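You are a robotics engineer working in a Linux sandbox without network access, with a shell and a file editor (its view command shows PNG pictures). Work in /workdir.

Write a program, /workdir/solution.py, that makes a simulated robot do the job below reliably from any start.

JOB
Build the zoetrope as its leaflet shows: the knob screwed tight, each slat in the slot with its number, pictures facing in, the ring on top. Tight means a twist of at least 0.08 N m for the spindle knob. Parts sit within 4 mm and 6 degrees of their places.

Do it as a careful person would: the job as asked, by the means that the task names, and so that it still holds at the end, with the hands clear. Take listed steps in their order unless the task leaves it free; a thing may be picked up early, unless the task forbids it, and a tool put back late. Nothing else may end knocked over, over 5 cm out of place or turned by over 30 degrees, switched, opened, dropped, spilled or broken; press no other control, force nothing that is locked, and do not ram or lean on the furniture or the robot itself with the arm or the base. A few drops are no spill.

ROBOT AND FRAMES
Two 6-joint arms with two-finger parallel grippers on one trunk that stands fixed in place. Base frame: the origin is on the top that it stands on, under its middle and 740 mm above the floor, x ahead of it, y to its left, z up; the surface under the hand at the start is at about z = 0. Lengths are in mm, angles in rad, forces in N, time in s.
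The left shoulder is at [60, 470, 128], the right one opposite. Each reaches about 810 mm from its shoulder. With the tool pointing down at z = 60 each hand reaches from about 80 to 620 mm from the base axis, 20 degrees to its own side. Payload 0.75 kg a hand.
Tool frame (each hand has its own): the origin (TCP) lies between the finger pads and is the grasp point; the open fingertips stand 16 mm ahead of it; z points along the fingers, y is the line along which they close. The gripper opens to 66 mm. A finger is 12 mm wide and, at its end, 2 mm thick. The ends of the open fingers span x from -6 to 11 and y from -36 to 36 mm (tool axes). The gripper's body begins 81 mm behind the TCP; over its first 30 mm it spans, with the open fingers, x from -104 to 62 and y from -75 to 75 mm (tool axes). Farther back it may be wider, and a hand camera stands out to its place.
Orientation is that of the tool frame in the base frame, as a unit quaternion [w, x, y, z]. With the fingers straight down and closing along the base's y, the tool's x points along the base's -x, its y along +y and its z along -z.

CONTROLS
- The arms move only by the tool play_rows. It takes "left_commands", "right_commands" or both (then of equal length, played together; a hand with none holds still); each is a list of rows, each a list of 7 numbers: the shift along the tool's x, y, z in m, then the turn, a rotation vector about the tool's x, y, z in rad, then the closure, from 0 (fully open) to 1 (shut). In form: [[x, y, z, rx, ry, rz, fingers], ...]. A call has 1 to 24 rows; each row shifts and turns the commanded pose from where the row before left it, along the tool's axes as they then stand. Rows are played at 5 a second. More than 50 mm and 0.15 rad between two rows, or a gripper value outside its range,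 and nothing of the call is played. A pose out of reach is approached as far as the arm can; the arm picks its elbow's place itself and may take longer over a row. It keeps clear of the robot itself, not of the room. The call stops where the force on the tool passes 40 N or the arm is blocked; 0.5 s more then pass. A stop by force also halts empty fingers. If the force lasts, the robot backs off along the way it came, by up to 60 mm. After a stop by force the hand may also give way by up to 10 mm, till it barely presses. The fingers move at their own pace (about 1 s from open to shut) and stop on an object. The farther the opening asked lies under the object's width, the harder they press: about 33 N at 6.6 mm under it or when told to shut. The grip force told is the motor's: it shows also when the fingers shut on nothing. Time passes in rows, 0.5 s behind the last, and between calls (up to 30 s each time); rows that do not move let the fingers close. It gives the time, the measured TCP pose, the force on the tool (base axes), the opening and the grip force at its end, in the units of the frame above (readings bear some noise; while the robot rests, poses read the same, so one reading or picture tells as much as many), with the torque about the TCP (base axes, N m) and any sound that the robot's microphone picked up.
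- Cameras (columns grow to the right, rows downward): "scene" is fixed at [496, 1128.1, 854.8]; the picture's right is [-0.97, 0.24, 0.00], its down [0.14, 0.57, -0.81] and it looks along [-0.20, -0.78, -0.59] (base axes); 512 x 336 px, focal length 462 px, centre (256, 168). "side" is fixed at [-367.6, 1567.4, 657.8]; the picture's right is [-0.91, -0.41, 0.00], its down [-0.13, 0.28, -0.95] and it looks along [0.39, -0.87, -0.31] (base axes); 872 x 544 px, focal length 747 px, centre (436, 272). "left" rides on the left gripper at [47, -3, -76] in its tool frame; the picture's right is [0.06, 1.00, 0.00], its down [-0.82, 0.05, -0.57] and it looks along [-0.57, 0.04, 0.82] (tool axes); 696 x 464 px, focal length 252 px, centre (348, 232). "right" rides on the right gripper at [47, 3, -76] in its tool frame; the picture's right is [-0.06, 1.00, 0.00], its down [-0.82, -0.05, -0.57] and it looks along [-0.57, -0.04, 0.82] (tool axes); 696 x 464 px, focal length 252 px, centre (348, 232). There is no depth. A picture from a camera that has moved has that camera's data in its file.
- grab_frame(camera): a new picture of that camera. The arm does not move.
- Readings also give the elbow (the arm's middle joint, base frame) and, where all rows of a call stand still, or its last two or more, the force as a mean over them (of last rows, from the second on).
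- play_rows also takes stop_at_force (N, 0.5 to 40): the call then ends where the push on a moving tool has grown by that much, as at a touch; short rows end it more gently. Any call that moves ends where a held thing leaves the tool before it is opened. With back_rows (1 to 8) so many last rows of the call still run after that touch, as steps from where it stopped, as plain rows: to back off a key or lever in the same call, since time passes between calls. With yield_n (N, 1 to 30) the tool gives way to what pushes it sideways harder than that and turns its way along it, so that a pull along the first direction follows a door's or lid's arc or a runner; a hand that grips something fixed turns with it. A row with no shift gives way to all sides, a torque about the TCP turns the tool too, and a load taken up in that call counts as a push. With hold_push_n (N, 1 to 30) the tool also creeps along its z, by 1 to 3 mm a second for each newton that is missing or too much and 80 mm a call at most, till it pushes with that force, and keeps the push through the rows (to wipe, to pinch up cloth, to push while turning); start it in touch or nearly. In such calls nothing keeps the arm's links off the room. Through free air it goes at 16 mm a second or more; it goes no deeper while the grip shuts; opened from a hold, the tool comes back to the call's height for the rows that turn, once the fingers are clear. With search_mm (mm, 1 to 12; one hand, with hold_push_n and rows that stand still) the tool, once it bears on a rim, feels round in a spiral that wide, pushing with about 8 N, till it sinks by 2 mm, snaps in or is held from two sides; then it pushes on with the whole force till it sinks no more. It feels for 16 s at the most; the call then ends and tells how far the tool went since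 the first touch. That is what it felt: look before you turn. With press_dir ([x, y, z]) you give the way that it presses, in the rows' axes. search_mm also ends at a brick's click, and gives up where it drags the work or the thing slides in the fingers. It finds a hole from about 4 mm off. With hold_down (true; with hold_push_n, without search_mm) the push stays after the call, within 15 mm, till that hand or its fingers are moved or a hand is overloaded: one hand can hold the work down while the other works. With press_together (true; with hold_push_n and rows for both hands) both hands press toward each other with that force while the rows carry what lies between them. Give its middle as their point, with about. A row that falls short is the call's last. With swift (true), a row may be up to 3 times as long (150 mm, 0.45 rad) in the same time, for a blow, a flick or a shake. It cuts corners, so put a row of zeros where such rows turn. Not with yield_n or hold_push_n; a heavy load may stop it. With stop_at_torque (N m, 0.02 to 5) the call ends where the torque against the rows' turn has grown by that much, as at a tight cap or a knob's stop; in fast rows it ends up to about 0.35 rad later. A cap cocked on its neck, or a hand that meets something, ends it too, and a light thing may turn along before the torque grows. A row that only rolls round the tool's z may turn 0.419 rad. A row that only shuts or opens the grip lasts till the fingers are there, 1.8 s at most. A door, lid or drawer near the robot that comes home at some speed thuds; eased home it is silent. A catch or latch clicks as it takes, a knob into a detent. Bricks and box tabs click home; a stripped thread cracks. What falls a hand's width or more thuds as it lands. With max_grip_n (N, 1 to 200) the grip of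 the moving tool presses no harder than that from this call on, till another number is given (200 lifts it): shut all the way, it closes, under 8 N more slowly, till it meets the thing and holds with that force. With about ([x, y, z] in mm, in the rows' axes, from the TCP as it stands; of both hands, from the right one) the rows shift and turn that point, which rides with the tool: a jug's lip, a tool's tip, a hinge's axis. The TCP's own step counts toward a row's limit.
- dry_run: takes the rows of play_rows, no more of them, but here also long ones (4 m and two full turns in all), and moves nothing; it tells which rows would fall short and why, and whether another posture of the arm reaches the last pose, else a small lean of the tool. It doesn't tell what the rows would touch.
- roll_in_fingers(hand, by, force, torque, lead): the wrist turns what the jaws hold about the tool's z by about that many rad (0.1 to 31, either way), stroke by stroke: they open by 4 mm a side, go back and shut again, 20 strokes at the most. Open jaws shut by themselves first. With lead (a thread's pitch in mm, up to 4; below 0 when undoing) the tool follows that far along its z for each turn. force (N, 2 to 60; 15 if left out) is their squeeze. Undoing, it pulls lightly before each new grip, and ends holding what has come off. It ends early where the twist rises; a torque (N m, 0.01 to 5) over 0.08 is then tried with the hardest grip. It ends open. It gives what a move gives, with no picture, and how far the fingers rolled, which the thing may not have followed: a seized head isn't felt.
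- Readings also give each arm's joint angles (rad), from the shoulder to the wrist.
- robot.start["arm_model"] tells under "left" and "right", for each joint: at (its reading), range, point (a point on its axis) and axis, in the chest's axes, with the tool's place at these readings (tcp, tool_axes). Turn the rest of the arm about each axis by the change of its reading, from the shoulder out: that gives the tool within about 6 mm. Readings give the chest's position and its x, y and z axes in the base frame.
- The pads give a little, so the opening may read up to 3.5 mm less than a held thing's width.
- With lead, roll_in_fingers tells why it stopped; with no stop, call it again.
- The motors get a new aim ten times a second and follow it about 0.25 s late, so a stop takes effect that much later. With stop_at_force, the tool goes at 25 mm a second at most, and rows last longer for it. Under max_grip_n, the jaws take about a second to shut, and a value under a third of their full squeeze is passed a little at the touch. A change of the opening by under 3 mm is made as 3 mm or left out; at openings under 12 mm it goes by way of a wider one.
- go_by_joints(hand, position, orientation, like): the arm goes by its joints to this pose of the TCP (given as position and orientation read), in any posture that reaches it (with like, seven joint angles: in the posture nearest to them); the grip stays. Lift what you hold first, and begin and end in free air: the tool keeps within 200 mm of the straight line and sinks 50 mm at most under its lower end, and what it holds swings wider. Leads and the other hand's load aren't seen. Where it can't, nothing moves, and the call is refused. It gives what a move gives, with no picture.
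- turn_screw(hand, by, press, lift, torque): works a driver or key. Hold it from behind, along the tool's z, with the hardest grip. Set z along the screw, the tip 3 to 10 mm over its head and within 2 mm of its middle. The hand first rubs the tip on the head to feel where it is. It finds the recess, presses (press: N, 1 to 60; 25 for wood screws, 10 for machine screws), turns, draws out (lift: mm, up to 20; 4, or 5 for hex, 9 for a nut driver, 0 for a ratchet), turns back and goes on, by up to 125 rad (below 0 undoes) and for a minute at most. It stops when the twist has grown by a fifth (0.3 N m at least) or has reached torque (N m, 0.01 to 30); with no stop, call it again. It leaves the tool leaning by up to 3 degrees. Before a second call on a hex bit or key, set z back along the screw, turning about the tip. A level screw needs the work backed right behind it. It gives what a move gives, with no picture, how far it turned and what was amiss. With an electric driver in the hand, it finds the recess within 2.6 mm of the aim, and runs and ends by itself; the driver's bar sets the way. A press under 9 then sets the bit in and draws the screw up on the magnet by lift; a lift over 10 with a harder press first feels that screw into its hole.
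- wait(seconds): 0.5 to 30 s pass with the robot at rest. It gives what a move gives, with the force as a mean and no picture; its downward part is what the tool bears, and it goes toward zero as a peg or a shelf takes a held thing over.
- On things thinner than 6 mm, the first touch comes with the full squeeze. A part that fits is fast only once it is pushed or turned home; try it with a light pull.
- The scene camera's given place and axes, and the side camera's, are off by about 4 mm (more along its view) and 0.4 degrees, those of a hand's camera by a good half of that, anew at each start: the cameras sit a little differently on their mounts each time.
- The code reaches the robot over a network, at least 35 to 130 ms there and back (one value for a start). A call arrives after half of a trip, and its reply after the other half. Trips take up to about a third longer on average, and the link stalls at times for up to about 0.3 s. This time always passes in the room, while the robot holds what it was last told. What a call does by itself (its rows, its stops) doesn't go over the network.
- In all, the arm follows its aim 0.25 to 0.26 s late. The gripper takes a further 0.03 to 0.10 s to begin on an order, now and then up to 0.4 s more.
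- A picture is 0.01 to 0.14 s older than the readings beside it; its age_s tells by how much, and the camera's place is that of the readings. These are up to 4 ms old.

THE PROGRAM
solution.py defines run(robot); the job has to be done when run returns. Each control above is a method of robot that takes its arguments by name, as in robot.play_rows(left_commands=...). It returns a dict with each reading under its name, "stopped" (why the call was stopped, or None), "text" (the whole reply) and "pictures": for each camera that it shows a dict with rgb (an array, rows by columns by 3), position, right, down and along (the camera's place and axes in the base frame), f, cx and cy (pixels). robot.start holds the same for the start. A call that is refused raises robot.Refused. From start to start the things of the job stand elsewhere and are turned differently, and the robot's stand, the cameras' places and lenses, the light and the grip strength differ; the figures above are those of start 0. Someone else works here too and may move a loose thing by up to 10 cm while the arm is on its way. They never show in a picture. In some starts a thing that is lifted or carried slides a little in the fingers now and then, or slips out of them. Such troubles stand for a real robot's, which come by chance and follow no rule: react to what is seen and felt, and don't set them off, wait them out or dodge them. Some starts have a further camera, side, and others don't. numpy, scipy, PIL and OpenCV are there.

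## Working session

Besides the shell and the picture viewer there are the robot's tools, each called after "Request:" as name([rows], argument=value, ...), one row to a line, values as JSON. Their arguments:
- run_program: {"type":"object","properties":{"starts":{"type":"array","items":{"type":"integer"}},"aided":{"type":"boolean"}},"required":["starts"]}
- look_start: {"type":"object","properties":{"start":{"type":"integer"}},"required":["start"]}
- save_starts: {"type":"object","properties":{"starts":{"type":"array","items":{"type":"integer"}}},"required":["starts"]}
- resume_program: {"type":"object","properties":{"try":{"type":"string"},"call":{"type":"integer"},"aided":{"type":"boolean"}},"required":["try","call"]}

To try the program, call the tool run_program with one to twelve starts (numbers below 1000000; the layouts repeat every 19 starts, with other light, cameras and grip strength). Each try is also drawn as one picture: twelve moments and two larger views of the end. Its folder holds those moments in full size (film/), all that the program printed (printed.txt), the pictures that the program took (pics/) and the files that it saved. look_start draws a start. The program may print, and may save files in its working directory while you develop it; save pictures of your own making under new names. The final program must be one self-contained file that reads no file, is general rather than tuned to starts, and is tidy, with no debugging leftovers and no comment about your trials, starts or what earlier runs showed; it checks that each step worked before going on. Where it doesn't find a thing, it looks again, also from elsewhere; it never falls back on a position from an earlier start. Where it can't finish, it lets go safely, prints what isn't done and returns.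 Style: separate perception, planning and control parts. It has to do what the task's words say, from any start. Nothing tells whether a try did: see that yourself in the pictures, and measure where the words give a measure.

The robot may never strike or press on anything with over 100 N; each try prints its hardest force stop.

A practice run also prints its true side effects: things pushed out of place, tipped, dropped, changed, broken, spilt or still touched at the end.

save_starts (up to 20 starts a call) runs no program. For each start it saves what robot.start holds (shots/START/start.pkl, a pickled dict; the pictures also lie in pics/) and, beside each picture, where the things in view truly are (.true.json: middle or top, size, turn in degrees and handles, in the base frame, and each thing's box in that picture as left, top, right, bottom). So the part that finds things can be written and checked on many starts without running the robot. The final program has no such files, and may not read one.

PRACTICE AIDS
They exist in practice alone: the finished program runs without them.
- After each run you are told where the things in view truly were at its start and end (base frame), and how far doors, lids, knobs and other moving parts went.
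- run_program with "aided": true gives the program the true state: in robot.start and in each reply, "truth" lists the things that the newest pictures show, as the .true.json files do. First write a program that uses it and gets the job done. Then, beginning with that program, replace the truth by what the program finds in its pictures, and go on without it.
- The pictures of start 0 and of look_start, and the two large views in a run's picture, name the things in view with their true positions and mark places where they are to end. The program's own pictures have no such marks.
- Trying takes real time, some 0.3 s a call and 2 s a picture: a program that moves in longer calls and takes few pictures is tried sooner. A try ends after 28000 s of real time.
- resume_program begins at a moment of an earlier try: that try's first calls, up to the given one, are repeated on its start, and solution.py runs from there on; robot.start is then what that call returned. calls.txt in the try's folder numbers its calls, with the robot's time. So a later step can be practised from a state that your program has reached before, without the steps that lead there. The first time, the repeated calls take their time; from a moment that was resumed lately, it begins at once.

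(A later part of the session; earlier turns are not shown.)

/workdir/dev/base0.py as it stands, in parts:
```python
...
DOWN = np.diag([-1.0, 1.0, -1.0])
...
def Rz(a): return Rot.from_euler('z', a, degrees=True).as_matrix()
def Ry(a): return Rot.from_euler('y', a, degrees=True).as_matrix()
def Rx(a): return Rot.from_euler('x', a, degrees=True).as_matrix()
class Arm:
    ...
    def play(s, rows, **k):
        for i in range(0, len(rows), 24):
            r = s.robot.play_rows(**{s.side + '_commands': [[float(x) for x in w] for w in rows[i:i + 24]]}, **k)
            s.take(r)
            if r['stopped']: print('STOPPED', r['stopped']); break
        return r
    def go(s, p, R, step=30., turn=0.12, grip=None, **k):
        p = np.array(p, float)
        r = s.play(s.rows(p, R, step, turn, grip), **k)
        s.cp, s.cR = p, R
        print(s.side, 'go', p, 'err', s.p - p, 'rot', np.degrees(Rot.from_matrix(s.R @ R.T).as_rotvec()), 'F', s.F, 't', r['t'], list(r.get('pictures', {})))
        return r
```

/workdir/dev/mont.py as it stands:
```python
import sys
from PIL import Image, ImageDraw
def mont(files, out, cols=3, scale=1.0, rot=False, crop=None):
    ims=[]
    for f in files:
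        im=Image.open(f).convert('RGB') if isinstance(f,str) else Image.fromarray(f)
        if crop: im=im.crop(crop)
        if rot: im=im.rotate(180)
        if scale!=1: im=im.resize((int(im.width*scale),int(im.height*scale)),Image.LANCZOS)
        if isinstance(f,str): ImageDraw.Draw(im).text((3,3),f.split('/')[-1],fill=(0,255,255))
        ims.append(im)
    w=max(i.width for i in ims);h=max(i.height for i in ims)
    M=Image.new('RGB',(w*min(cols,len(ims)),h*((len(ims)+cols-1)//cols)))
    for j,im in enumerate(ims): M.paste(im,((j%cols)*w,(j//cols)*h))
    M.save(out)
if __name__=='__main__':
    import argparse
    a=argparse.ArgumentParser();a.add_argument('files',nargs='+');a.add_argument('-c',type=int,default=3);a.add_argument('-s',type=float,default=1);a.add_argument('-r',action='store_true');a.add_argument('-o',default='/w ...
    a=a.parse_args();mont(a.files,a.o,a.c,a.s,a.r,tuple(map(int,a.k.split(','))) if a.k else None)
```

View /workdir/tmp/m.png

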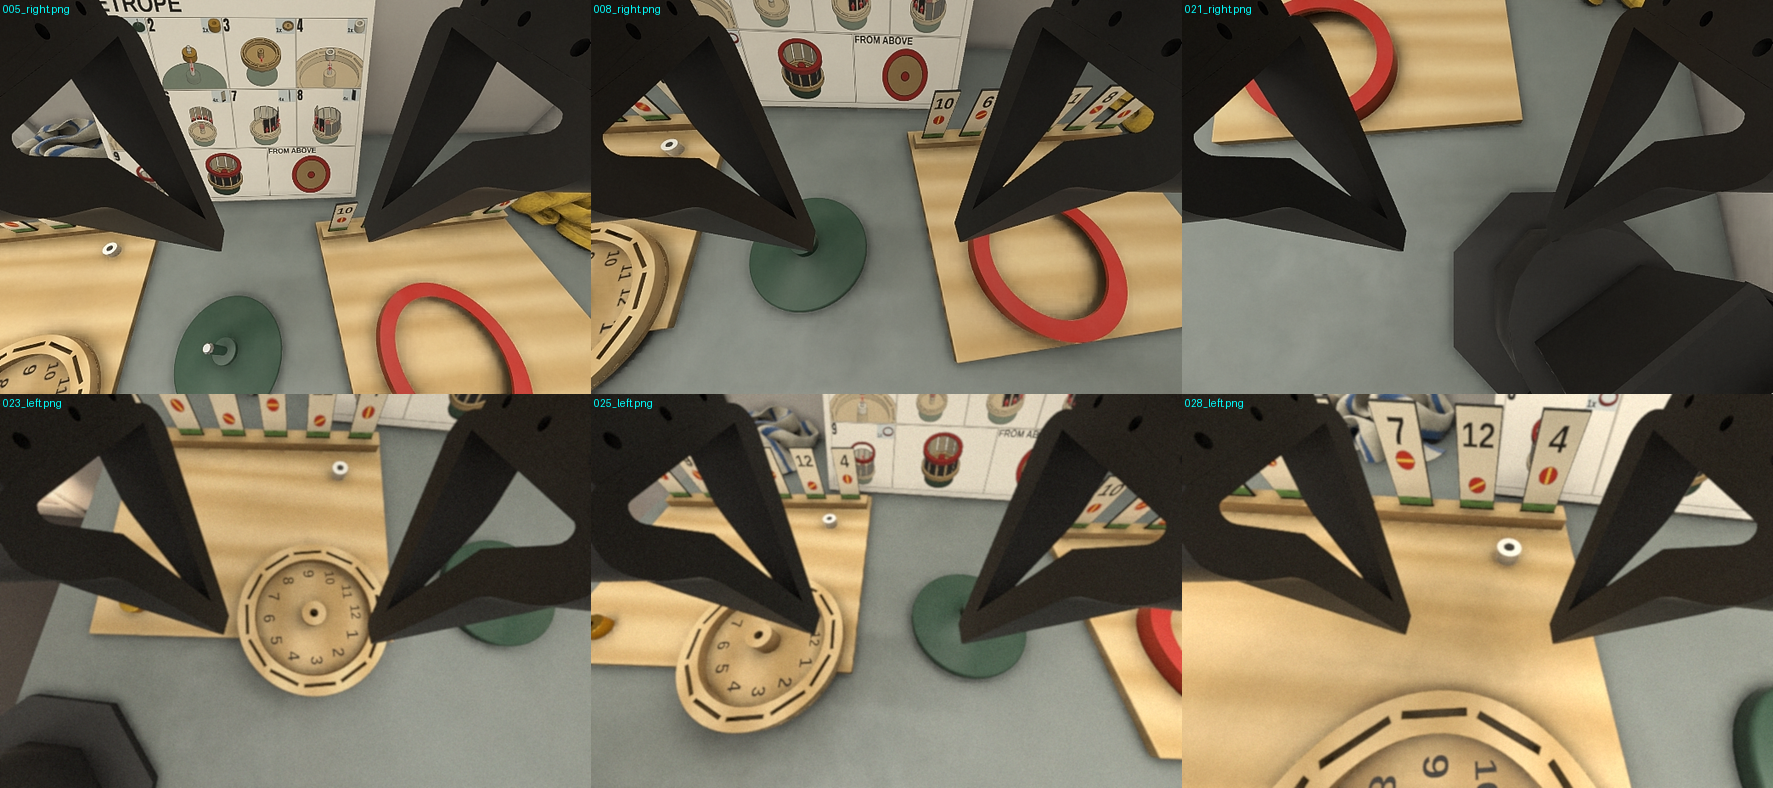

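```bash
cd /workdir; cat > dev/kin0.py <<'EOF'
class Kin:
    def __init__(s, model, chest):
        s.q0 = np.array(model['at']); s.rng = np.array(model['range'])
        s.pt = np.array(model['point']) + chest; ax = np.array(model['axis'])
        s.ax = ax / np.maximum(np.linalg.norm(ax, axis=1), 1e-9)[:, None]
        s.tcp = np.array(model['tcp']) + chest
        s.R0 = Rot.from_matrix(np.array(model['tool_axes']).T).as_matrix()
        s.J = [0, 1, 3, 4, 5, 6]
    def fk(s, q):
        R, t = np.eye(3), np.zeros(3); pts = []; axs = []
        for j in s.J:
            pts.append(R @ s.pt[j] + t); axs.append(R @ s.ax[j])
            Rj = Rot.from_rotvec(s.ax[j] * (q[j] - s.q0[j])).as_matrix()
            t = t + R @ (s.pt[j] - Rj @ s.pt[j]); R = R @ Rj
        return R @ s.tcp + t, R @ s.R0, np.array(pts), np.array(axs)
    def ik(s, p, R, q):
        q = np.array(q, float)
        for i in range(60):
            pp, RR, pts, axs = s.fk(q)
            e = np.r_[p - pp, 200 * Rot.from_matrix(R @ RR.T).as_rotvec()]
            if np.linalg.norm(e) < 0.05: return q, True
            J = np.r_[np.cross(axs, pp - pts).T, 200 * axs.T]
            d = np.linalg.solve(J.T @ J + 25 * np.eye(6), J.T @ e)
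            d *= min(1, 0.4 / np.abs(d).max())
            q[s.J] += d
            q = np.clip(q, s.rng[:, 0], s.rng[:, 1])
        return q, False
EOF
cat > /tmp/t.py <<'EOF'
exec(open('dev/base0.py').read()); exec(open('dev/kin0.py').read())
s=pickle.load(open('shots/1/start.pkl','rb'))
for side in ('left','right'):
    k=Kin(s['arm_model'][side],np.array(s['chest position']))
    p,R,pts,axs=k.fk(np.zeros(7)); print(side,p,R,pts,axs,sep='\n')
    for i in range(19):
        s2=pickle.load(open(f'shots/{i}/start.pkl','rb'))
        k2=Kin(s2['arm_model'][side],np.array(s2['chest position']))
        print(k2.fk(np.zeros(7))[0], k2.fk(s2[side+'_joint angles'])[0]-s2[side+'_position'], k.fk(s2[side+'_joint angles'])[0]-s2[side+'_position']) if i<4 else 0
k=Kin(s['arm_model']['left'],np.array(s['chest position']))
for p,pit in (([480,150,200],-50),([500,100,250],-50),([500,50,220],-50),([520,50,150],-55)):
    print(k.ik(np.array(p),Ry(pit)@DOWN,k.q0))
    print(k.ik(np.array(p),Rz(-30)@Ry(pit)@DOWN,k.q0))
EOF
python3 /tmp/t.py
```

```text
left
[119.51 470.1  927.55]
[[ 1.  0. -0.]
 [-0.  1.  0.]
 [ 0. -0.  1.]]
[[ 60.1  470.1   79.8 ]
 [ 60.1  470.1  127.8 ]
 [119.64 470.16 427.84]
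 [119.59 470.08 627.85]
 [119.62 470.12 727.83]
 [119.64 470.04 832.54]]
[[ 0.  0. -1.]
 [ 0.  1.  0.]
 [ 0.  1. -0.]
 [ 0.  0. -1.]
 [ 0.  1.  0.]
 [ 0.  0. -1.]]
[119.62 470.05 927.63] [-0.29  0.05 -0.17] [-0.29  0.1  -0.2 ]
[119.51 470.1  927.55] [ 0.06  0.13 -0.27] [ 0.06  0.13 -0.27]
[119.33 470.   927.85] [-0.11 -0.49 -0.05] [ 0.04 -0.28 -0.15]
[119.28 470.02 927.77] [-0.05 -0.06 -0.48] [ 0.15  0.04 -0.49]
right
[ 119.54 -469.82  927.65]
[[ 1. -0. -0.]
 [ 0.  1.  0.]
 [ 0. -0.  1.]]
[[  60.1  -469.9    79.8 ]
 [  60.1  -469.9   127.8 ]
 [ 119.59 -469.88  427.85]
 [ 119.63 -469.92  627.82]
 [ 119.6  -469.94  727.83]
 [ 119.62 -469.9   832.64]]
[[ 0.  0.  1.]
 [ 0.  1.  0.]
 [ 0.  1.  0.]
 [ 0. -0.  1.]
 [ 0.  1. -0.]
 [ 0.  0.  1.]]
[ 119.64 -469.98  927.65] [ 0.43 -0.3  -0.48] [ 0.41 -0.2  -0.68]
[ 119.54 -469.82  927.65] [-0.39  0.29 -0.21] [-0.39  0.29 -0.21]
[ 119.47 -470.05  927.81] [-0.14 -0.31 -0.21] [ 0.12 -0.23 -0.48]
[ 119.34 -470.1   927.67] [-0.05 -0.23 -0.02] [ 0.14 -0.07 -0.23]
(array([ 0.88,  0.23,  0.  ,  1.6 , -0.87,  0.88,  1.31]), True)
(array([ 0.7 ,  0.11,  0.  ,  1.77, -0.34,  0.42,  0.43]), True)
(array([ 0.91,  0.39,  0.  ,  1.2 , -0.76,  1.07,  1.12]), True)
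(array([ 0.76,  0.23,  0.  ,  1.43, -0.31,  0.64,  0.4 ]), True)
(array([ 0.97,  0.56,  0.  ,  1.03, -0.78,  1.12,  1.16]), True)
(array([ 0.84,  0.37,  0.  ,  1.33, -0.41,  0.64,  0.55]), True)
(array([ 0.96,  0.62,  0.  ,  1.19, -0.99,  0.93,  1.42]), True)
(array([ 0.82,  0.45,  0.  ,  1.49, -0.75,  0.36,  0.88]), True)
```

```bash
cd /workdir; cat > dev/e2.py <<'EOF'
def run(robot):
    L, R = Arm(robot, 'left'), Arm(robot, 'right')
    R.go([300, -300, 246], DOWN)
    L.go([400, 200, 280], Ry(-30) @ DOWN)
    for p, yaw, pit in (([480,200,290],0,-60),([500,130,290],0,-60),([510,50,290],-10,-60),([520,0,280],-20,-60),([500,20,200],-20,-55),([480,110,200],0,-55),([480,190,200],0,-55)):
        L.go(p, Rz(yaw) @ Ry(pit) @ DOWN); f = robot.grab_frame(camera='left')
    L.go([380, 229, 250], DOWN)
    # foot side view
    L.go([270, 120, 200], Rz(-60)@Ry(-30) @ DOWN)
    L.go([290, 90, 130], Rz(-60)@Ry(-50) @ DOWN); f = robot.grab_frame(camera='left')
    L.go([270, 120, 200], Rz(-60)@Ry(-30) @ DOWN)
    L.go([340, 234, 110], Ry(10)@DOWN); f = robot.grab_frame(camera='left')
    L.go([340, 234, 200], DOWN)
EOF
cat dev/base0.py dev/e2.py > solution.py
```

```text
(no output)
```

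Request:
run_program(starts=[4])

```text
start 4: the program ran to its end; ended at 25 s after 24 calls; force stops 0; side effects: none; picture: runs/003_start4/film.png
truly, at the start (base frame, mm): zoetrope foot middle [352.0, 42.0, 47.0], turned -75.0 degrees; brass bearing middle [215.0, 426.0, 6.0], turned 131.0 degrees; slotted disc middle [255.0, 282.0, 22.0], turned 79.0 degrees; white spacer middle [290.0, 400.0, 15.0], turned -58.0 degrees; picture slat middle [479.0, -250.0, 52.0], turned -90.0 degrees; picture slat middle [504.0, 372.0, 52.0], turned -92.0 degrees; picture slat middle [480.0, -412.0, 52.0], turned -90.0 degrees; picture slat middle [499.0, 210.0, 52.0], turned -92.0 degrees; picture slat middle [507.0, 480.0, 52.0], turned -92.0 degrees; picture slat middle [479.0, -196.0, 52.0], turned -90.0 degrees; picture slat middle [503.0, 318.0, 52.0], turned -92.0 degrees; picture slat middle [479.0, -358.0, 52.0], turned -90.0 degrees; picture slat middle [506.0, 426.0, 52.0], turned -92.0 degrees; picture slat middle [478.0, -142.0, 52.0], turned -90.0 degrees; picture slat middle [479.0, -304.0, 52.0], turned -90.0 degrees; picture slat middle [501.0, 264.0, 52.0], turned -92.0 degrees
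truly, at the end (base frame, mm): zoetrope foot middle [352.0, 42.0, 47.0], turned -75.0 degrees; brass bearing middle [215.0, 426.0, 6.0], turned 131.0 degrees; slotted disc middle [255.0, 282.0, 22.0], turned 79.0 degrees; white spacer middle [290.0, 400.0, 15.0], turned -58.0 degrees; picture slat middle [479.0, -250.0, 52.0], turned -90.0 degrees; picture slat middle [504.0, 372.0, 52.0], turned -92.0 degrees; picture slat middle [480.0, -412.0, 52.0], turned -90.0 degrees; picture slat middle [499.0, 210.0, 52.0], turned -92.0 degrees; picture slat middle [507.0, 480.0, 52.0], turned -92.0 degrees; picture slat middle [479.0, -196.0, 52.0], turned -90.0 degrees; picture slat middle [503.0, 318.0, 52.0], turned -92.0 degrees; picture slat middle [479.0, -358.0, 52.0], turned -90.0 degrees; picture slat middle [506.0, 426.0, 52.0], turned -92.0 degrees; picture slat middle [478.0, -142.0, 52.0], turned -90.0 degrees; picture slat middle [479.0, -304.0, 52.0], turned -90.0 degrees; picture slat middle [501.0, 264.0, 52.0], turned -92.0 degrees
right go [ 300. -300.  246.] err [ 0.4 -0.5 -1. ] rot [ 0.11  0.46 -0.11] F [6.5 4.3 4.1] t 2.7 []
left go [400. 200. 280.] err [-2.1  1.3  3.3] rot [-0.44  0.2  -0.12] F [ 0.1 -0.1  3. ] t 4.3 []
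left go [480. 200. 290.] err [-0.9 -1.4  2.1] rot [-0.67  0.25  0.01] F [-0.3 -0.4  4. ] t 5.9 []
left go [500. 130. 290.] err [-2.7  3.4 -3. ] rot [-0.04  0.25 -0.16] F [-6.1  9.3 -3.5] t 7.2 []
left go [510.  50. 290.] err [-2.2  2.1 -3.6] rot [0.52 0.39 0.21] F [-6.   9.4 -3.4] t 8.5 []
left go [520.   0. 280.] err [-3.2 -0.6 -4.4] rot [0.63 0.26 0.13] F [-8.3 11.1 -4.3] t 9.6 []
left go [500.  20. 200.] err [  0.   -3.4 -17. ] rot [1.11 1.21 0.07] F [  8.9 -12.8  -0.5] t 10.9 []
left go [480. 110. 200.] err [  2.5  -1.6 -12.8] rot [ 0.82  1.   -0.09] F [  6.9 -10.    0. ] t 12.4 []
left go [480. 190. 200.] err [ 2.7 -1.1 -7.2] rot [0.35 1.   0.31] F [ 5.6 -8.8 -0.2] t 13.7 []
left go [380. 229. 250.] err [-0.9  2.  -1.1] rot [-0.11 -0.23 -0.11] F [-7.3  5.3 -4.7] t 16.0 []
left go [270. 120. 200.] err [ 0.4 -0.3 -4.4] rot [0.66 0.23 0.28] F [ 4.3 -8.1  2. ] t 18.6 []
left go [290.  90. 130.] err [ 0.4 -1.7  4.2] rot [-0.27 -0.19 -0.2 ] F [ 0.7 -0.7  3.2] t 19.9 []
left go [270. 120. 200.] err [ 4.4  1.8 -9.6] rot [0.97 0.31 0.3 ] F [ 0.6 -1.  -4.5] t 21.3 []
left go [340. 234. 110.] err [-2.7  0.8  0.3] rot [ 0.2  -0.13 -0.36] F [-6.3  5.6 -1.4] t 24.1 []
left go [340. 234. 200.] err [  0.1  -0.5 -11.2] rot [0.57 1.26 0.  ] F [ 0.7 -1.  -3.8] t 25.4 []
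```

```bash
cd /workdir; ls runs/003_start4/pics/*left.png; python3 dev/mont.py $(ls runs/003_start4/pics/*left.png | sed -n '2,10p') -c 3 -r -s 0.9
```

```text
runs/003_start4/pics/000_left.png
runs/003_start4/pics/005_left.png
runs/003_start4/pics/007_left.png
runs/003_start4/pics/009_left.png
runs/003_start4/pics/011_left.png
runs/003_start4/pics/014_left.png
runs/003_start4/pics/016_left.png
runs/003_start4/pics/018_left.png
runs/003_start4/pics/023_left.png
runs/003_start4/pics/027_left.png
```

View /workdir/tmp/m.png

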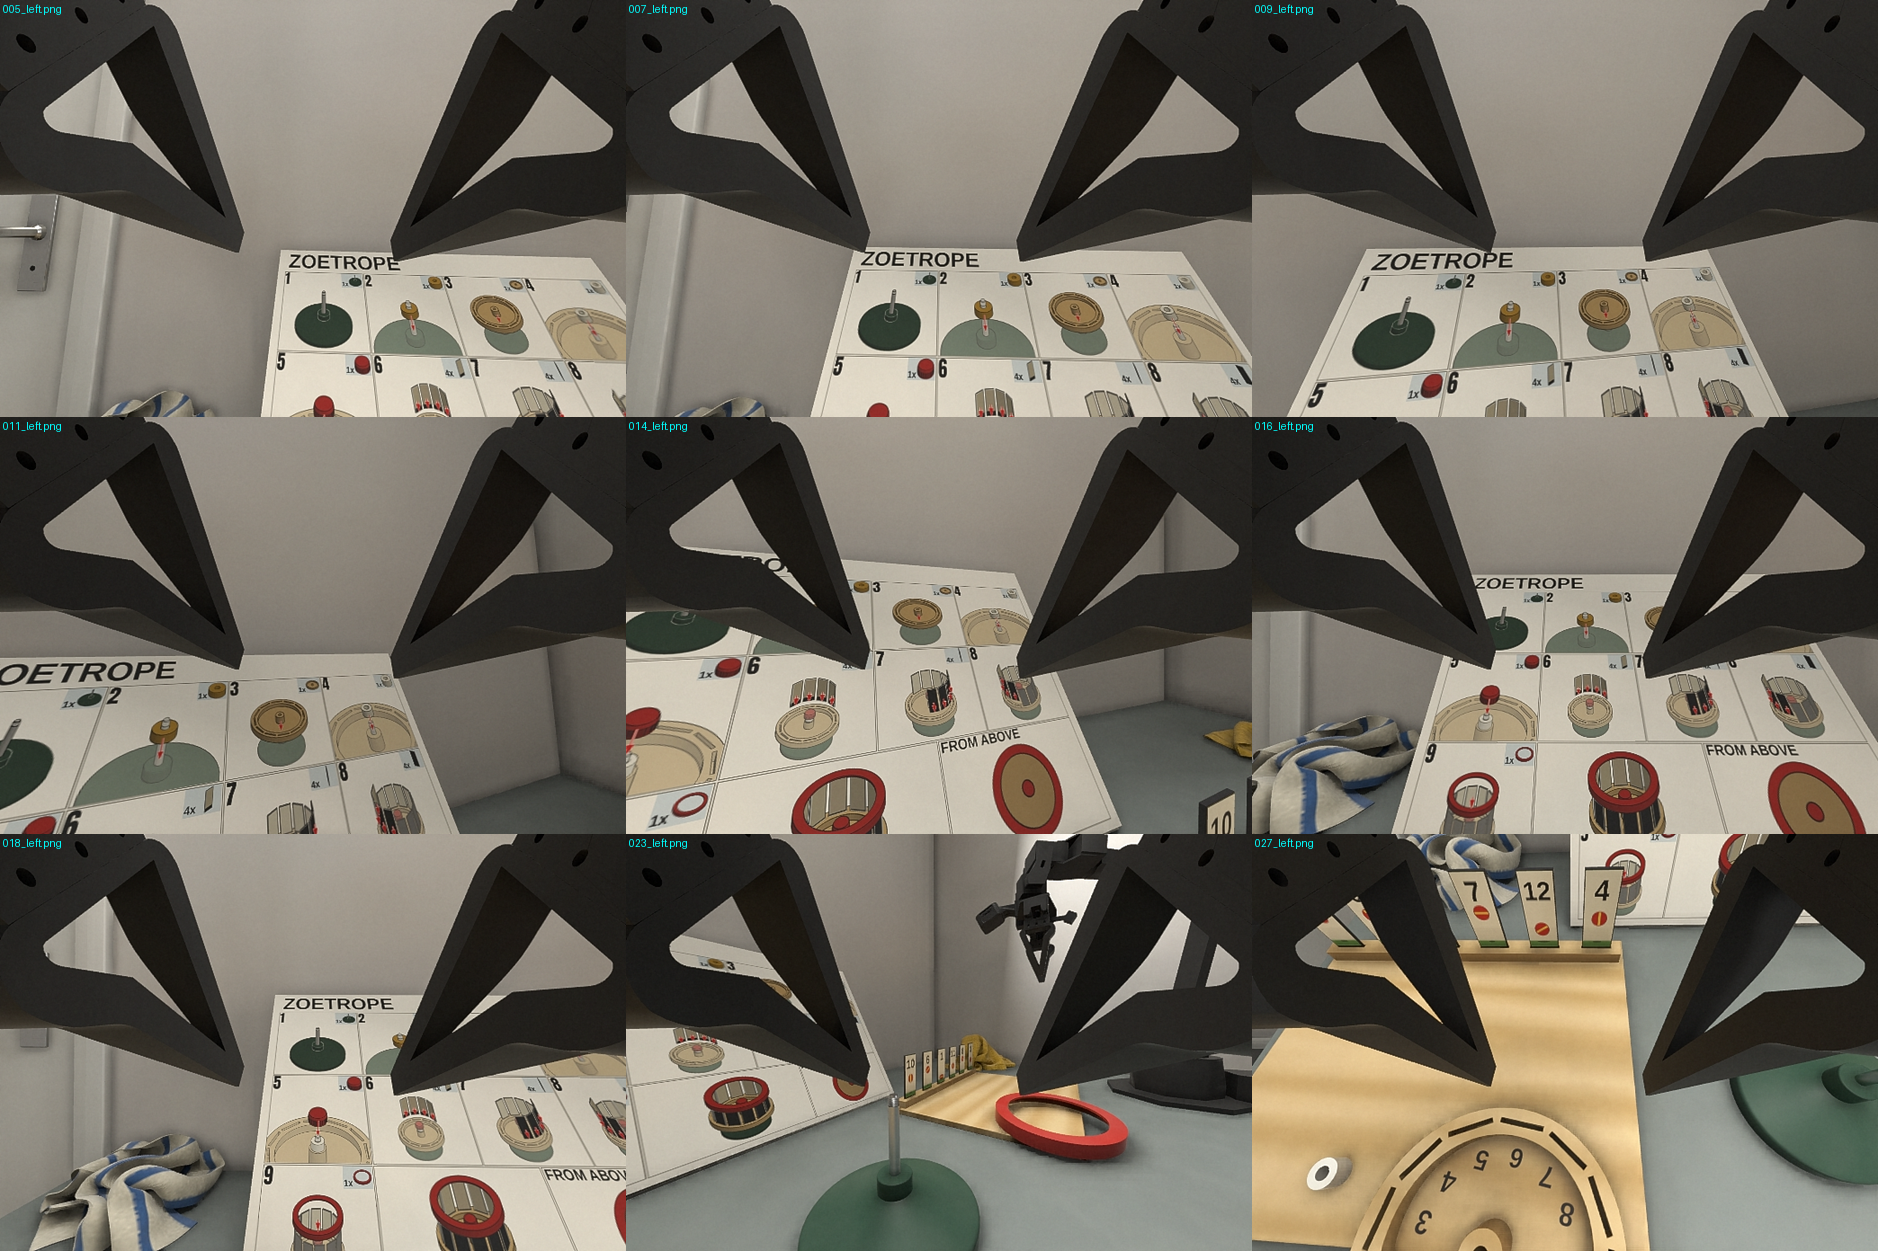

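```bash
cd /workdir; python3 -c "
from PIL import Image
a=Image.open('runs/003_start4/pics/014_left.png').rotate(180).crop((120,240,480,400)).resize((1440,640),Image.BICUBIC)
b=Image.open('runs/003_start4/pics/023_left.png').rotate(180).crop((240,270,360,430)).resize((480,640),Image.BICUBIC)
c=Image.open('runs/003_start4/pics/027_left.png').rotate(180).crop((40,295,440,464)).resize((1400,592),Image.BICUBIC)
d=Image.open('runs/003_start4/pics/023_left.png').rotate(180).crop((400,270,570,380)).resize((510,330),Image.BICUBIC)
M=Image.new('RGB',(1920,1232));M.paste(a,(0,0));M.paste(b,(1440,0));M.paste(c,(0,640));M.paste(d,(1400,640));M.save('tmp/m.png')"
```

```text
(no output)
```

View /workdir/tmp/m.png

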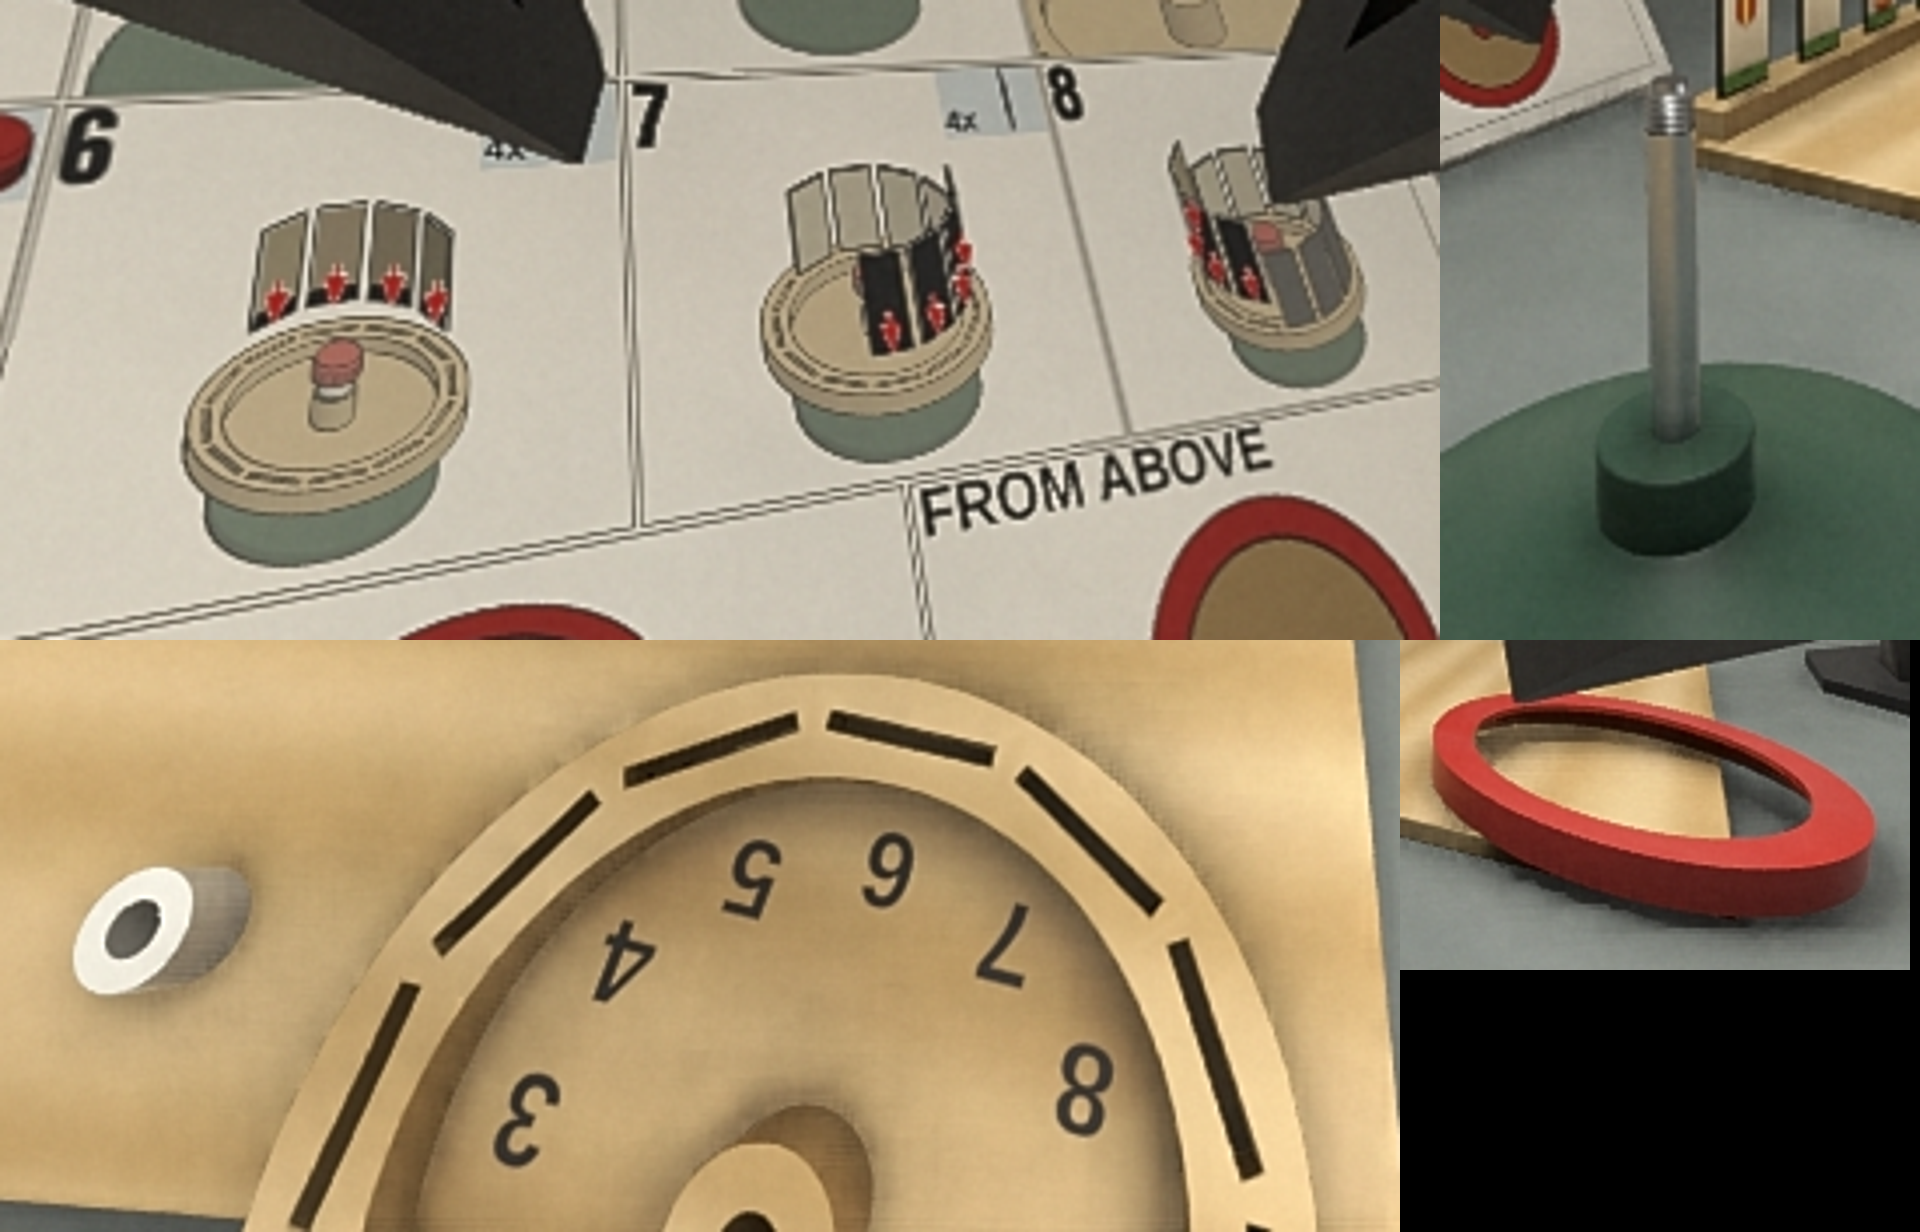

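```bash
cd /workdir; cat > dev/log0.py <<'EOF'
LOG = []
class Spy:
    def __init__(s, robot): s.robot = robot; s.start = robot.start; s.Refused = robot.Refused; LOG.append(('start', {}, robot.start, None))
    def __getattr__(s, n):
        def f(**k):
            r = getattr(s.robot, n)(**k); LOG.append((n, k, r, s.__dict__.get('tag'))); return r
        return f
def dump(): pickle.dump(LOG, open('log.pkl', 'wb'))
def truth(r, name): return [t for t in r['truth'] if name in t['name']]
CAM = {'left': (np.array([47, -3, -76.]), np.array([[0.06, 1, 0], [-0.82, 0.05, -0.57], [-0.57, 0.04, 0.82]]).T),
       'right': (np.array([47, 3, -76.]), np.array([[-0.06, 1, 0], [-0.82, -0.05, -0.57], [-0.57, -0.04, 0.82]]).T)}
def look(side, P, R, d, u=348, v=100):
    c, Rc = CAM[side]; ray = Rc @ np.array([(u - 348) / 251.5, (v - 232) / 251.5, 1]); ray /= np.linalg.norm(ray)
    return np.array(P) - R @ (c + d * ray)
EOF
cat > dev/e3.py <<'EOF'
def run(robot):
    robot = Spy(robot)
    try: go(robot)
    finally: dump()
def gq(A, K, q, n=None):
    """joint-space move"""
    q0 = A.qc; n = n or max(1, int(np.ceil(np.abs(q - q0).max() / 0.06)))
    rows = []
    for i in range(n):
        p, R = K.fk(q0 + (q - q0) * (i + 1) / n)[:2]
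        rows += A.rows(p, R, 49, 0.149); A.cp, A.cR = p, R
    A.qc = q.copy(); A.robot.tag = (A.side, q.copy())
    return A.play(rows)
def go(robot):
    L, R = Arm(robot, 'left'), Arm(robot, 'right')
    K = Kin(robot.start['arm_model']['left'], np.array(robot.start['chest position']))
    R.go([300, -300, 246], DOWN)
    D = np.array(truth(robot.start, 'disc')[0]['centre']); Ft = np.array(truth(robot.start, 'foot')[0]['centre'])
    L.qc = K.ik(L.cp, L.cR, L.q)[0]
    rng = np.random.default_rng(1); n = 0
    while n < 36:
        Rt = Rz(rng.uniform(-130, 110)) @ Ry(rng.uniform(-35, 25)) @ Rx(rng.uniform(-20, 20)) @ DOWN
        P = D if n % 3 else (D + Ft) / 2
        p = look('left', P, Rt, rng.uniform(210, 300), rng.uniform(280, 420), rng.uniform(85, 120))
        q, ok = K.ik(p, Rt, np.array([0.8, 0, 0, 1.4, 0, 1.6, 0.8]))
        if not ok or p[2] < 135 or q[3] < 0.4 or q[3] > 2.3 or np.hypot(p[0] - 60, p[1] - 470) < 230 or p[0] < 150 or p[0] > 480 or abs(q[6]) > 2.8 or abs(q[4]) > 1: continue
        if min(K.fk(L.qc + (q - L.qc) * a)[0][2] for a in np.linspace(0, 1, 10)) < 130: continue
        gq(L, K, q); robot.grab_frame(camera='left'); n += 1
    # one joint at a time, both ways
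    Rt = Ry(10) @ DOWN
    q0 = K.ik(look('left', D, Rt, 230, 348, 95), Rt, np.array([0.8, 0, 0, 1.4, 0, 1.6, 0.8]))[0]
    gq(L, K, q0); robot.grab_frame(camera='left')
    for j in K.J:
        for s in (1, -1):
            q = q0.copy(); q[j] += 0.08 * s
            gq(L, K, q); gq(L, K, q0); robot.grab_frame(camera='left')
    for j in K.J:
        for d in [0.004] * 10 + [-0.004] * 14 + [0.004] * 4:
            q = L.qc.copy(); q[j] += d; gq(L, K, q)
    robot.wait(seconds=5); robot.grab_frame(camera='left')
EOF
cat dev/base0.py dev/kin0.py dev/log0.py dev/e3.py > solution.py
```

```text
(no output)
```

Request:
run_program(starts=[4,7], aided=true)

```text
start 4: the program ran to its end; ended at 443 s after 308 calls; force stops 0; side effects: none; picture: runs/004_start4/film.png
truly, at the start (base frame, mm): zoetrope foot middle [352.0, 42.0, 47.0], turned -75.0 degrees; brass bearing middle [215.0, 426.0, 6.0], turned 131.0 degrees; slotted disc middle [255.0, 282.0, 22.0], turned 79.0 degrees; white spacer middle [290.0, 400.0, 15.0], turned -58.0 degrees; picture slat middle [479.0, -250.0, 52.0], turned -90.0 degrees; picture slat middle [504.0, 372.0, 52.0], turned -92.0 degrees; picture slat middle [480.0, -412.0, 52.0], turned -90.0 degrees; picture slat middle [499.0, 210.0, 52.0], turned -92.0 degrees; picture slat middle [507.0, 480.0, 52.0], turned -92.0 degrees; picture slat middle [479.0, -196.0, 52.0], turned -90.0 degrees; picture slat middle [503.0, 318.0, 52.0], turned -92.0 degrees; picture slat middle [479.0, -358.0, 52.0], turned -90.0 degrees; picture slat middle [506.0, 426.0, 52.0], turned -92.0 degrees; picture slat middle [478.0, -142.0, 52.0], turned -90.0 degrees; picture slat middle [479.0, -304.0, 52.0], turned -90.0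 degrees; picture slat middle [501.0, 264.0, 52.0], turned -92.0 degrees
truly, at the end (base frame, mm): zoetrope foot middle [352.0, 42.0, 47.0], turned -75.0 degrees; brass bearing middle [215.0, 426.0, 6.0], turned 131.0 degrees; slotted disc middle [255.0, 282.0, 22.0], turned 79.0 degrees; white spacer middle [290.0, 400.0, 15.0], turned -58.0 degrees; picture slat middle [479.0, -250.0, 52.0], turned -90.0 degrees; picture slat middle [504.0, 372.0, 52.0], turned -92.0 degrees; picture slat middle [480.0, -412.0, 52.0], turned -90.0 degrees; picture slat middle [499.0, 210.0, 52.0], turned -92.0 degrees; picture slat middle [507.0, 480.0, 52.0], turned -92.0 degrees; picture slat middle [479.0, -196.0, 52.0], turned -90.0 degrees; picture slat middle [503.0, 318.0, 52.0], turned -92.0 degrees; picture slat middle [479.0, -358.0, 52.0], turned -90.0 degrees; picture slat middle [506.0, 426.0, 52.0], turned -92.0 degrees; picture slat middle [478.0, -142.0, 52.0], turned -90.0 degrees; picture slat middle [479.0, -304.0, 52.0], turned -90.0 degrees; picture slat middle [501.0, 264.0, 52.0], turned -92.0 degrees
right go [ 300. -300.  246.] err [ 0.4 -0.5 -1. ] rot [ 0.11  0.46 -0.11] F [6.5 4.3 4.1] t 2.7 []

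start 7: the program ran to its end; ended at 415 s after 303 calls; force stops 0; side effects: none; picture: runs/004_start7/film.png
truly, at the start (base frame, mm): zoetrope foot middle [336.0, 25.0, 47.0], turned -82.0 degrees; brass bearing middle [292.0, 445.0, 15.0], turned -152.0 degrees; slotted disc middle [330.0, 267.0, 22.0], turned -89.0 degrees; white spacer middle [205.0, 411.0, 9.0], turned 89.0 degrees; picture slat middle [511.0, -244.0, 52.0], turned -90.0 degrees; picture slat middle [479.0, 367.0, 52.0], turned -89.0 degrees; picture slat middle [511.0, -406.0, 52.0], turned -90.0 degrees; picture slat middle [481.0, 205.0, 52.0], turned -89.0 degrees; picture slat middle [477.0, 474.0, 52.0], turned -89.0 degrees; picture slat middle [511.0, -190.0, 52.0], turned -90.0 degrees; picture slat middle [479.0, 313.0, 52.0], turned -89.0 degrees; picture slat middle [511.0, -352.0, 52.0], turned -90.0 degrees; picture slat middle [478.0, 420.0, 52.0], turned -89.0 degrees; picture slat middle [511.0, -136.0, 52.0], turned -90.0 degrees; picture slat middle [511.0, -298.0, 52.0], turned -90.0 degrees; picture slat middle [480.0, 259.0, 52.0], turned -89.0 degrees
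truly, at the end (base frame, mm): zoetrope foot middle [336.0, 25.0, 47.0], turned -82.0 degrees; brass bearing middle [292.0, 445.0, 15.0], turned -152.0 degrees; slotted disc middle [330.0, 267.0, 22.0], turned -89.0 degrees; white spacer middle [205.0, 411.0, 9.0], turned 89.0 degrees; picture slat middle [511.0, -244.0, 52.0], turned -90.0 degrees; picture slat middle [479.0, 367.0, 52.0], turned -89.0 degrees; picture slat middle [511.0, -406.0, 52.0], turned -90.0 degrees; picture slat middle [481.0, 205.0, 52.0], turned -89.0 degrees; picture slat middle [477.0, 474.0, 52.0], turned -89.0 degrees; picture slat middle [511.0, -190.0, 52.0], turned -90.0 degrees; picture slat middle [479.0, 313.0, 52.0], turned -89.0 degrees; picture slat middle [511.0, -352.0, 52.0], turned -90.0 degrees; picture slat middle [478.0, 420.0, 52.0], turned -89.0 degrees; picture slat middle [511.0, -136.0, 52.0], turned -90.0 degrees; picture slat middle [511.0, -298.0, 52.0], turned -90.0 degrees; picture slat middle [480.0, 259.0, 52.0], turned -89.0 degrees
right go [ 300. -300.  246.] err [-0.7  0.  -0.6] rot [0.11 0.23 0.  ] F [5.  5.1 3.8] t 2.5 []
```

```bash
cd /workdir; df -h /workdir | tail -1; ls runs/004_start4; cat > /tmp/t.py <<'EOF'
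import pickle, numpy as np
import importlib; print([m for m in ('matplotlib','torch','sklearn','numba','mujoco') if importlib.util.find_spec(m)])
np.set_printoptions(precision=1, suppress=True, linewidth=220)
for run in ('004_start4','004_start7'):
    L=pickle.load(open(f'runs/{run}/log.pkl','rb'))
    J=[0,1,3,4,5,6]
    mv=[(np.array(r['left_joint angles']),tag[1],r) for n,k,r,tag in L if n=='play_rows' and tag]
    if run=='004_start4':
      for i in range(1,22):
        print(np.sign(mv[i][1]-mv[i-1][1])[J].astype(int),1000*(mv[i][0]-mv[i][1])[J], mv[i][1][J].round(2))
    s=mv[-168:]
    for a,j in enumerate(J):
        b=s[a*28:(a+1)*28]; q0=(mv[-169] if a==0 else s[a*28-1])[1][j]
        if a==0: print('cmd',np.array([round(1000*(x[1][j]-q0)) for x in b]))
        print('j',j,np.array([round(1000*(x[0][j]-q0)) for x in b]))
EOF
python3 -c "import importlib.util; exec(open('/tmp/t.py').read())"
```

```text
/dev/vda        252G  1.7G   80G   3% /
calls.txt
film
film.png
log.pkl
pics
printed.txt
solution.py
['mujoco']
[ 1 -1  1 -1 -1  1] [ -55.8   74.7 -114.6   78.3   71.6 -239. ] [ 0.8 -0.1  1.9 -0.1  1.4  2.1]
[0 0 0 0 0 0] [-2.8 10.7 -4.6  1.3  5.6 -5. ] [ 0.8 -0.1  1.9 -0.1  1.4  2.1]
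[-1  1 -1  1  1 -1] [112.7 -75.1 120.  -80.8 -99.5 961.4] [ 0.6  0.1  1.6  0.1  1.6 -0.3]
[0 0 0 0 0 0] [-0.3 -3.1  7.  -0.8 -1.5 -0.6] [ 0.6  0.1  1.6  0.1  1.6 -0.3]
[ 1 -1  1 -1 -1 -1] [ 4.4  6.5 -3.9 -4.   7.3 10.6] [ 0.9 -0.3  2.1  0.   1.  -0.5]
[-1 -1  1  1  1  1] [   94.    104.3   -72.4   -58.9  -177.6 -1531.4] [ 0.7 -0.5  2.2  0.1  1.3  2.5]
[0 0 0 0 0 0] [   9.    17.3  -11.4   -4.9  -20.6 -122.4] [ 0.7 -0.5  2.2  0.1  1.3  2.5]
[0 0 0 0 0 0] [ 2.   5.3 -6.4 -2.9 -2.6 -2.4] [ 0.7 -0.5  2.2  0.1  1.3  2.5]
[ 1  1 -1 -1  1 -1] [ 4.8 -3.9 10.9 -4.6 -0.7 13.2] [ 1.6 -0.4  2.2 -0.5  1.4  1.6]
[-1  1 -1  1 -1 -1] [ 336.6 -268.5  274.6 -285.7   20.1 1369.9] [ 0.9  0.1  1.6  0.1  1.4 -1.2]
[0 0 0 0 0 0] [ 4.6 -8.5 13.6 -4.7  2.1  4.9] [ 0.9  0.1  1.6  0.1  1.4 -1.2]
[ 1 -1  1 -1  1  1] [ -173.3   111.2  -123.5   203.3   -80.2 -1356.5] [ 1.2 -0.1  1.9 -0.3  1.6  1.5]
[0 0 0 0 0 0] [ 0.7 15.2 -8.5  0.3 -0.2 -0.5] [ 1.2 -0.1  1.9 -0.3  1.6  1.5]
[-1  1 -1  1  1 -1] [ 83.4 -13.7  67.7 -40.9 -18.7 770.4] [ 1.  -0.1  1.7 -0.2  1.6 -0.7]
[0 0 0 0 0 0] [ 4.4 -6.7  4.7 -4.9 -0.7  4.4] [ 1.  -0.1  1.7 -0.2  1.6 -0.7]
[ 1  1 -1  1  1  1] [-1.3 -5.1  9.  -1.6 -1.8 -5.9] [ 1.   0.2  1.3 -0.2  1.7 -0.4]
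[-1 -1  1  1 -1  1] [  112.7   120.   -294.2   -66.7   108.9 -1244. ] [ 0.8 -0.1  1.9 -0.1  1.4  2.3]
[0 0 0 0 0 0] [ 5.7 13.  -8.2 -3.7  5.9 -1. ] [ 0.8 -0.1  1.9 -0.1  1.4  2.3]
[-1 -1  1  1 -1 -1] [-2.8 15.3 -9.1  0.4  2.7 -2.3] [ 0.3 -0.1  1.9  0.3  1.4  1.4]
[ 1  1 -1 -1  1  1] [  2.    7.1 -18.3  -4.5   9.6  -9.3] [ 1.1  0.7  0.8 -0.3  2.2  2.3]
[ 1 -1  1 -1 -1 -1] [-10.3  56.7 -70.3   6.6  38.6  17.7] [ 1.2 -0.4  2.3 -0.4  1.3  2. ]
cmd [  4   8  12  16  20  24  28  32  36  40  36  32  28  24  20  16  12   8   4   0  -4  -8 -12 -16 -12  -8  -4   0]
j 0 [ 1  8  8 15 15 22 27 31 34 40 41 38 33 29 20 20 19 13  8  5  1 -2 -6 -9 -9 -6 -1 -1]
j 1 [ 0  2  7  7 12 18 19 25 30 35 35 35 35 35 35 32 32 25 23 16 14 11  4  2  0  0  0  0]
j 3 [ -7  -7  -5   7  11  13  20  25  26  32  32  32  23  23  20  20  13  13   4   0  -3  -7 -12 -15 -17 -17 -15 -12]
j 4 [  3   5  10  15  17  22  28  28  33  38  38  38  29  29  29  21  21  12  12   3   1  -5  -5 -12 -14  -7  -7  -2]
j 5 [  3   5   5   8  17  21  28  28  33  36  36  36  33  33  24  24  15  15  10   8   0  -2 -11 -11 -11 -11  -7  -7]
j 6 [  6  11  11  16  16  21  27  28  34  39  39  35  32  32  27  21  18  13   7   4   4   0  -1 -14 -14 -10  -8  -3]
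cmd [  4   8  12  16  20  24  28  32  36  40  36  32  28  24  20  16  12   8   4   0  -4  -8 -12 -16 -12  -8  -4   0]
j 0 [ -3   3   4  10  11  22  24  27  29  32  34  32  27  22  22  15  11  10   3  -1  -4  -8 -11 -20 -20 -20 -15  -3]
j 1 [ 0  3  5  8 12 15 19 26 29 33 33 33 33 33 33 33 29 27 22 19 10  8  7  5  5  5  5  5]
j 3 [ -5  -4  -2   5  12  14  16  21  24  30  30  30  30  24  23  23  16  10   7   3   2  -4  -7 -12 -12 -12 -11  -9]
j 4 [-1  6  7  7 18 18 26 26 33 33 35 32 32 30 26 14 14 12  7  6 -5 -5 -7 -8 -8 -8 -8 -7]
j 5 [ 1 11 11 11 22 22 22 30 30 37 37 36 36 32 27 24 22 17 15 15 -1 -1 -4 -6 -6 -6 -6  1]
j 6 [  2   4   9  12  12  16  21  26  26  33  33  32  25  25  25  16  11  11   4   4  -5  -5 -12 -14 -14 -14  -9  -9]
```

```bash
cd /workdir; cat > dev/vis0.py <<'EOF'
import cv2, numpy as np, pickle
from scipy.spatial.transform import Rotation as Rot
from scipy.optimize import least_squares
def rv(v): return cv2.Rodrigues(np.asarray(v,float))[0]
class View:
    def __init__(s, pic):
        s.rgb = pic['rgb']; s.f = pic['f']; s.c = np.array([pic['cx'] - .5, pic['cy'] - .5])
        s.R = Rot.from_matrix(np.array([pic['right'], pic['down'], pic['along']]).T).as_matrix(); s.t = np.array(pic['position'], float)
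        s.img = s.rgb.astype(np.float32); s.gray = s.img.mean(2)
    def proj(s, P, R=None, t=None):
        R = s.R if R is None else R; t = s.t if t is None else t
        q = (np.asarray(P) - t) @ R
        return q[..., :2] / q[..., 2:] * s.f + s.c
    def ray(s, uv):
        uv = np.asarray(uv, float); d = np.concatenate([(uv - s.c) / s.f, np.ones(uv.shape[:-1] + (1,))], -1)
        return d @ s.R.T
    def onz(s, uv, z):
        d = s.ray(uv); return s.t + d * ((z - s.t[2]) / d[..., 2:])
def samp(img, uv):
    uv = np.asarray(uv, np.float32)
    return cv2.remap(img, uv[..., 0], uv[..., 1], cv2.INTER_CUBIC, borderMode=cv2.BORDER_REPLICATE)
def edges(img, uv, n, reach, pol):
    """strongest step along n (pol=+1: brighter toward +n; 0 either)"""
    s = np.arange(-reach - 1, reach + 1.01, 0.5)
    pr = samp(img, uv[:, None] + s[None, :, None] * n[:, None])
    g = pr[:, 2:] - pr[:, :-2]
    if g.ndim == 3: g = np.linalg.norm(g, axis=2)
    else: g = g * pol if np.any(pol) else np.abs(g)
    s = s[1:-1]; i = np.clip(g[:, 1:-1].argmax(1) + 1, 1, len(s) - 2); k = np.arange(len(i))
    a, b, c = g[k, i - 1], g[k, i], g[k, i + 1]
    ok = (b >= a) & (b >= c)
    d = s[i] + 0.5 * np.clip(0.5 * (a - c) / np.minimum(a - 2 * b + c, -1e-6), -1, 1)
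    h, w = img.shape[:2]
    ok &= (uv[:, 0] > 3) & (uv[:, 0] < w - 4) & (uv[:, 1] > 3) & (uv[:, 1] < h - 4)
    return d, b * ok
def circle(r, z, n=48):
    a = np.arange(n) * 2 * np.pi / n; u = np.c_[np.cos(a), np.sin(a), 0 * a]
    return u * r + [0, 0, z], np.c_[-u[:, 1], u[:, 0], 0 * a], u
def normals(v, P, T, N, R=None, t=None):
    uv = v.proj(P, R, t); tt = v.proj(P + 0.1 * T, R, t) - uv
    n = np.c_[-tt[:, 1], tt[:, 0]]; n /= np.linalg.norm(n, axis=1)[:, None] + 1e-12
    n *= np.sign(((v.proj(P + 0.1 * N, R, t) - uv) * n).sum(1))[:, None]
    return uv, n
def draw(v, uvs, out, box=None, k=3):
    im = cv2.resize(v.rgb, None, fx=k, fy=k, interpolation=cv2.INTER_CUBIC)
    for uv, col in zip(uvs, [(0,255,255),(255,0,255),(0,0,255),(0,255,0)]*9):
        for p in uv:
            if np.all(np.abs(p) < 5000): cv2.circle(im, (int((p[0] + .5) * k), int((p[1] + .5) * k)), 1, col, -1)
    if box: im = im[box[1]*k:box[3]*k, box[0]*k:box[2]*k]
    if out: cv2.imwrite(out, im[..., ::-1])
    return im
def frames(run, side=None):
    L = pickle.load(open(f'/workdir/runs/{run}/log.pkl', 'rb')); out = []; last = L[0][2]
    for n, k, r, tag in L[1:]:
        if 'left_position' in r: last = r
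        if n == 'grab_frame' and (side is None or k['camera'] == side): out.append((View(r['pictures'][k['camera']]), last, r, tag))
    return L[0][2], out
EOF
cat > /tmp/t.py <<'EOF'
exec(open('dev/vis0.py').read())
st,F=frames('004_start4')
ims=[]
for i in (1,2,4,36):
    v=F[i][0]
    P=np.vstack([circle(78,25)[0],circle(62,25)[0],circle(12,35)[0]])+[255,282,0]
    ims.append(draw(v,[v.proj(P)],None,(150,0,560,240),2))
cv2.imwrite('tmp/m.png',np.vstack([np.hstack(ims[:2]),np.hstack(ims[2:])])[...,::-1])
EOF
python3 /tmp/t.py
```

```text
(no output)
```

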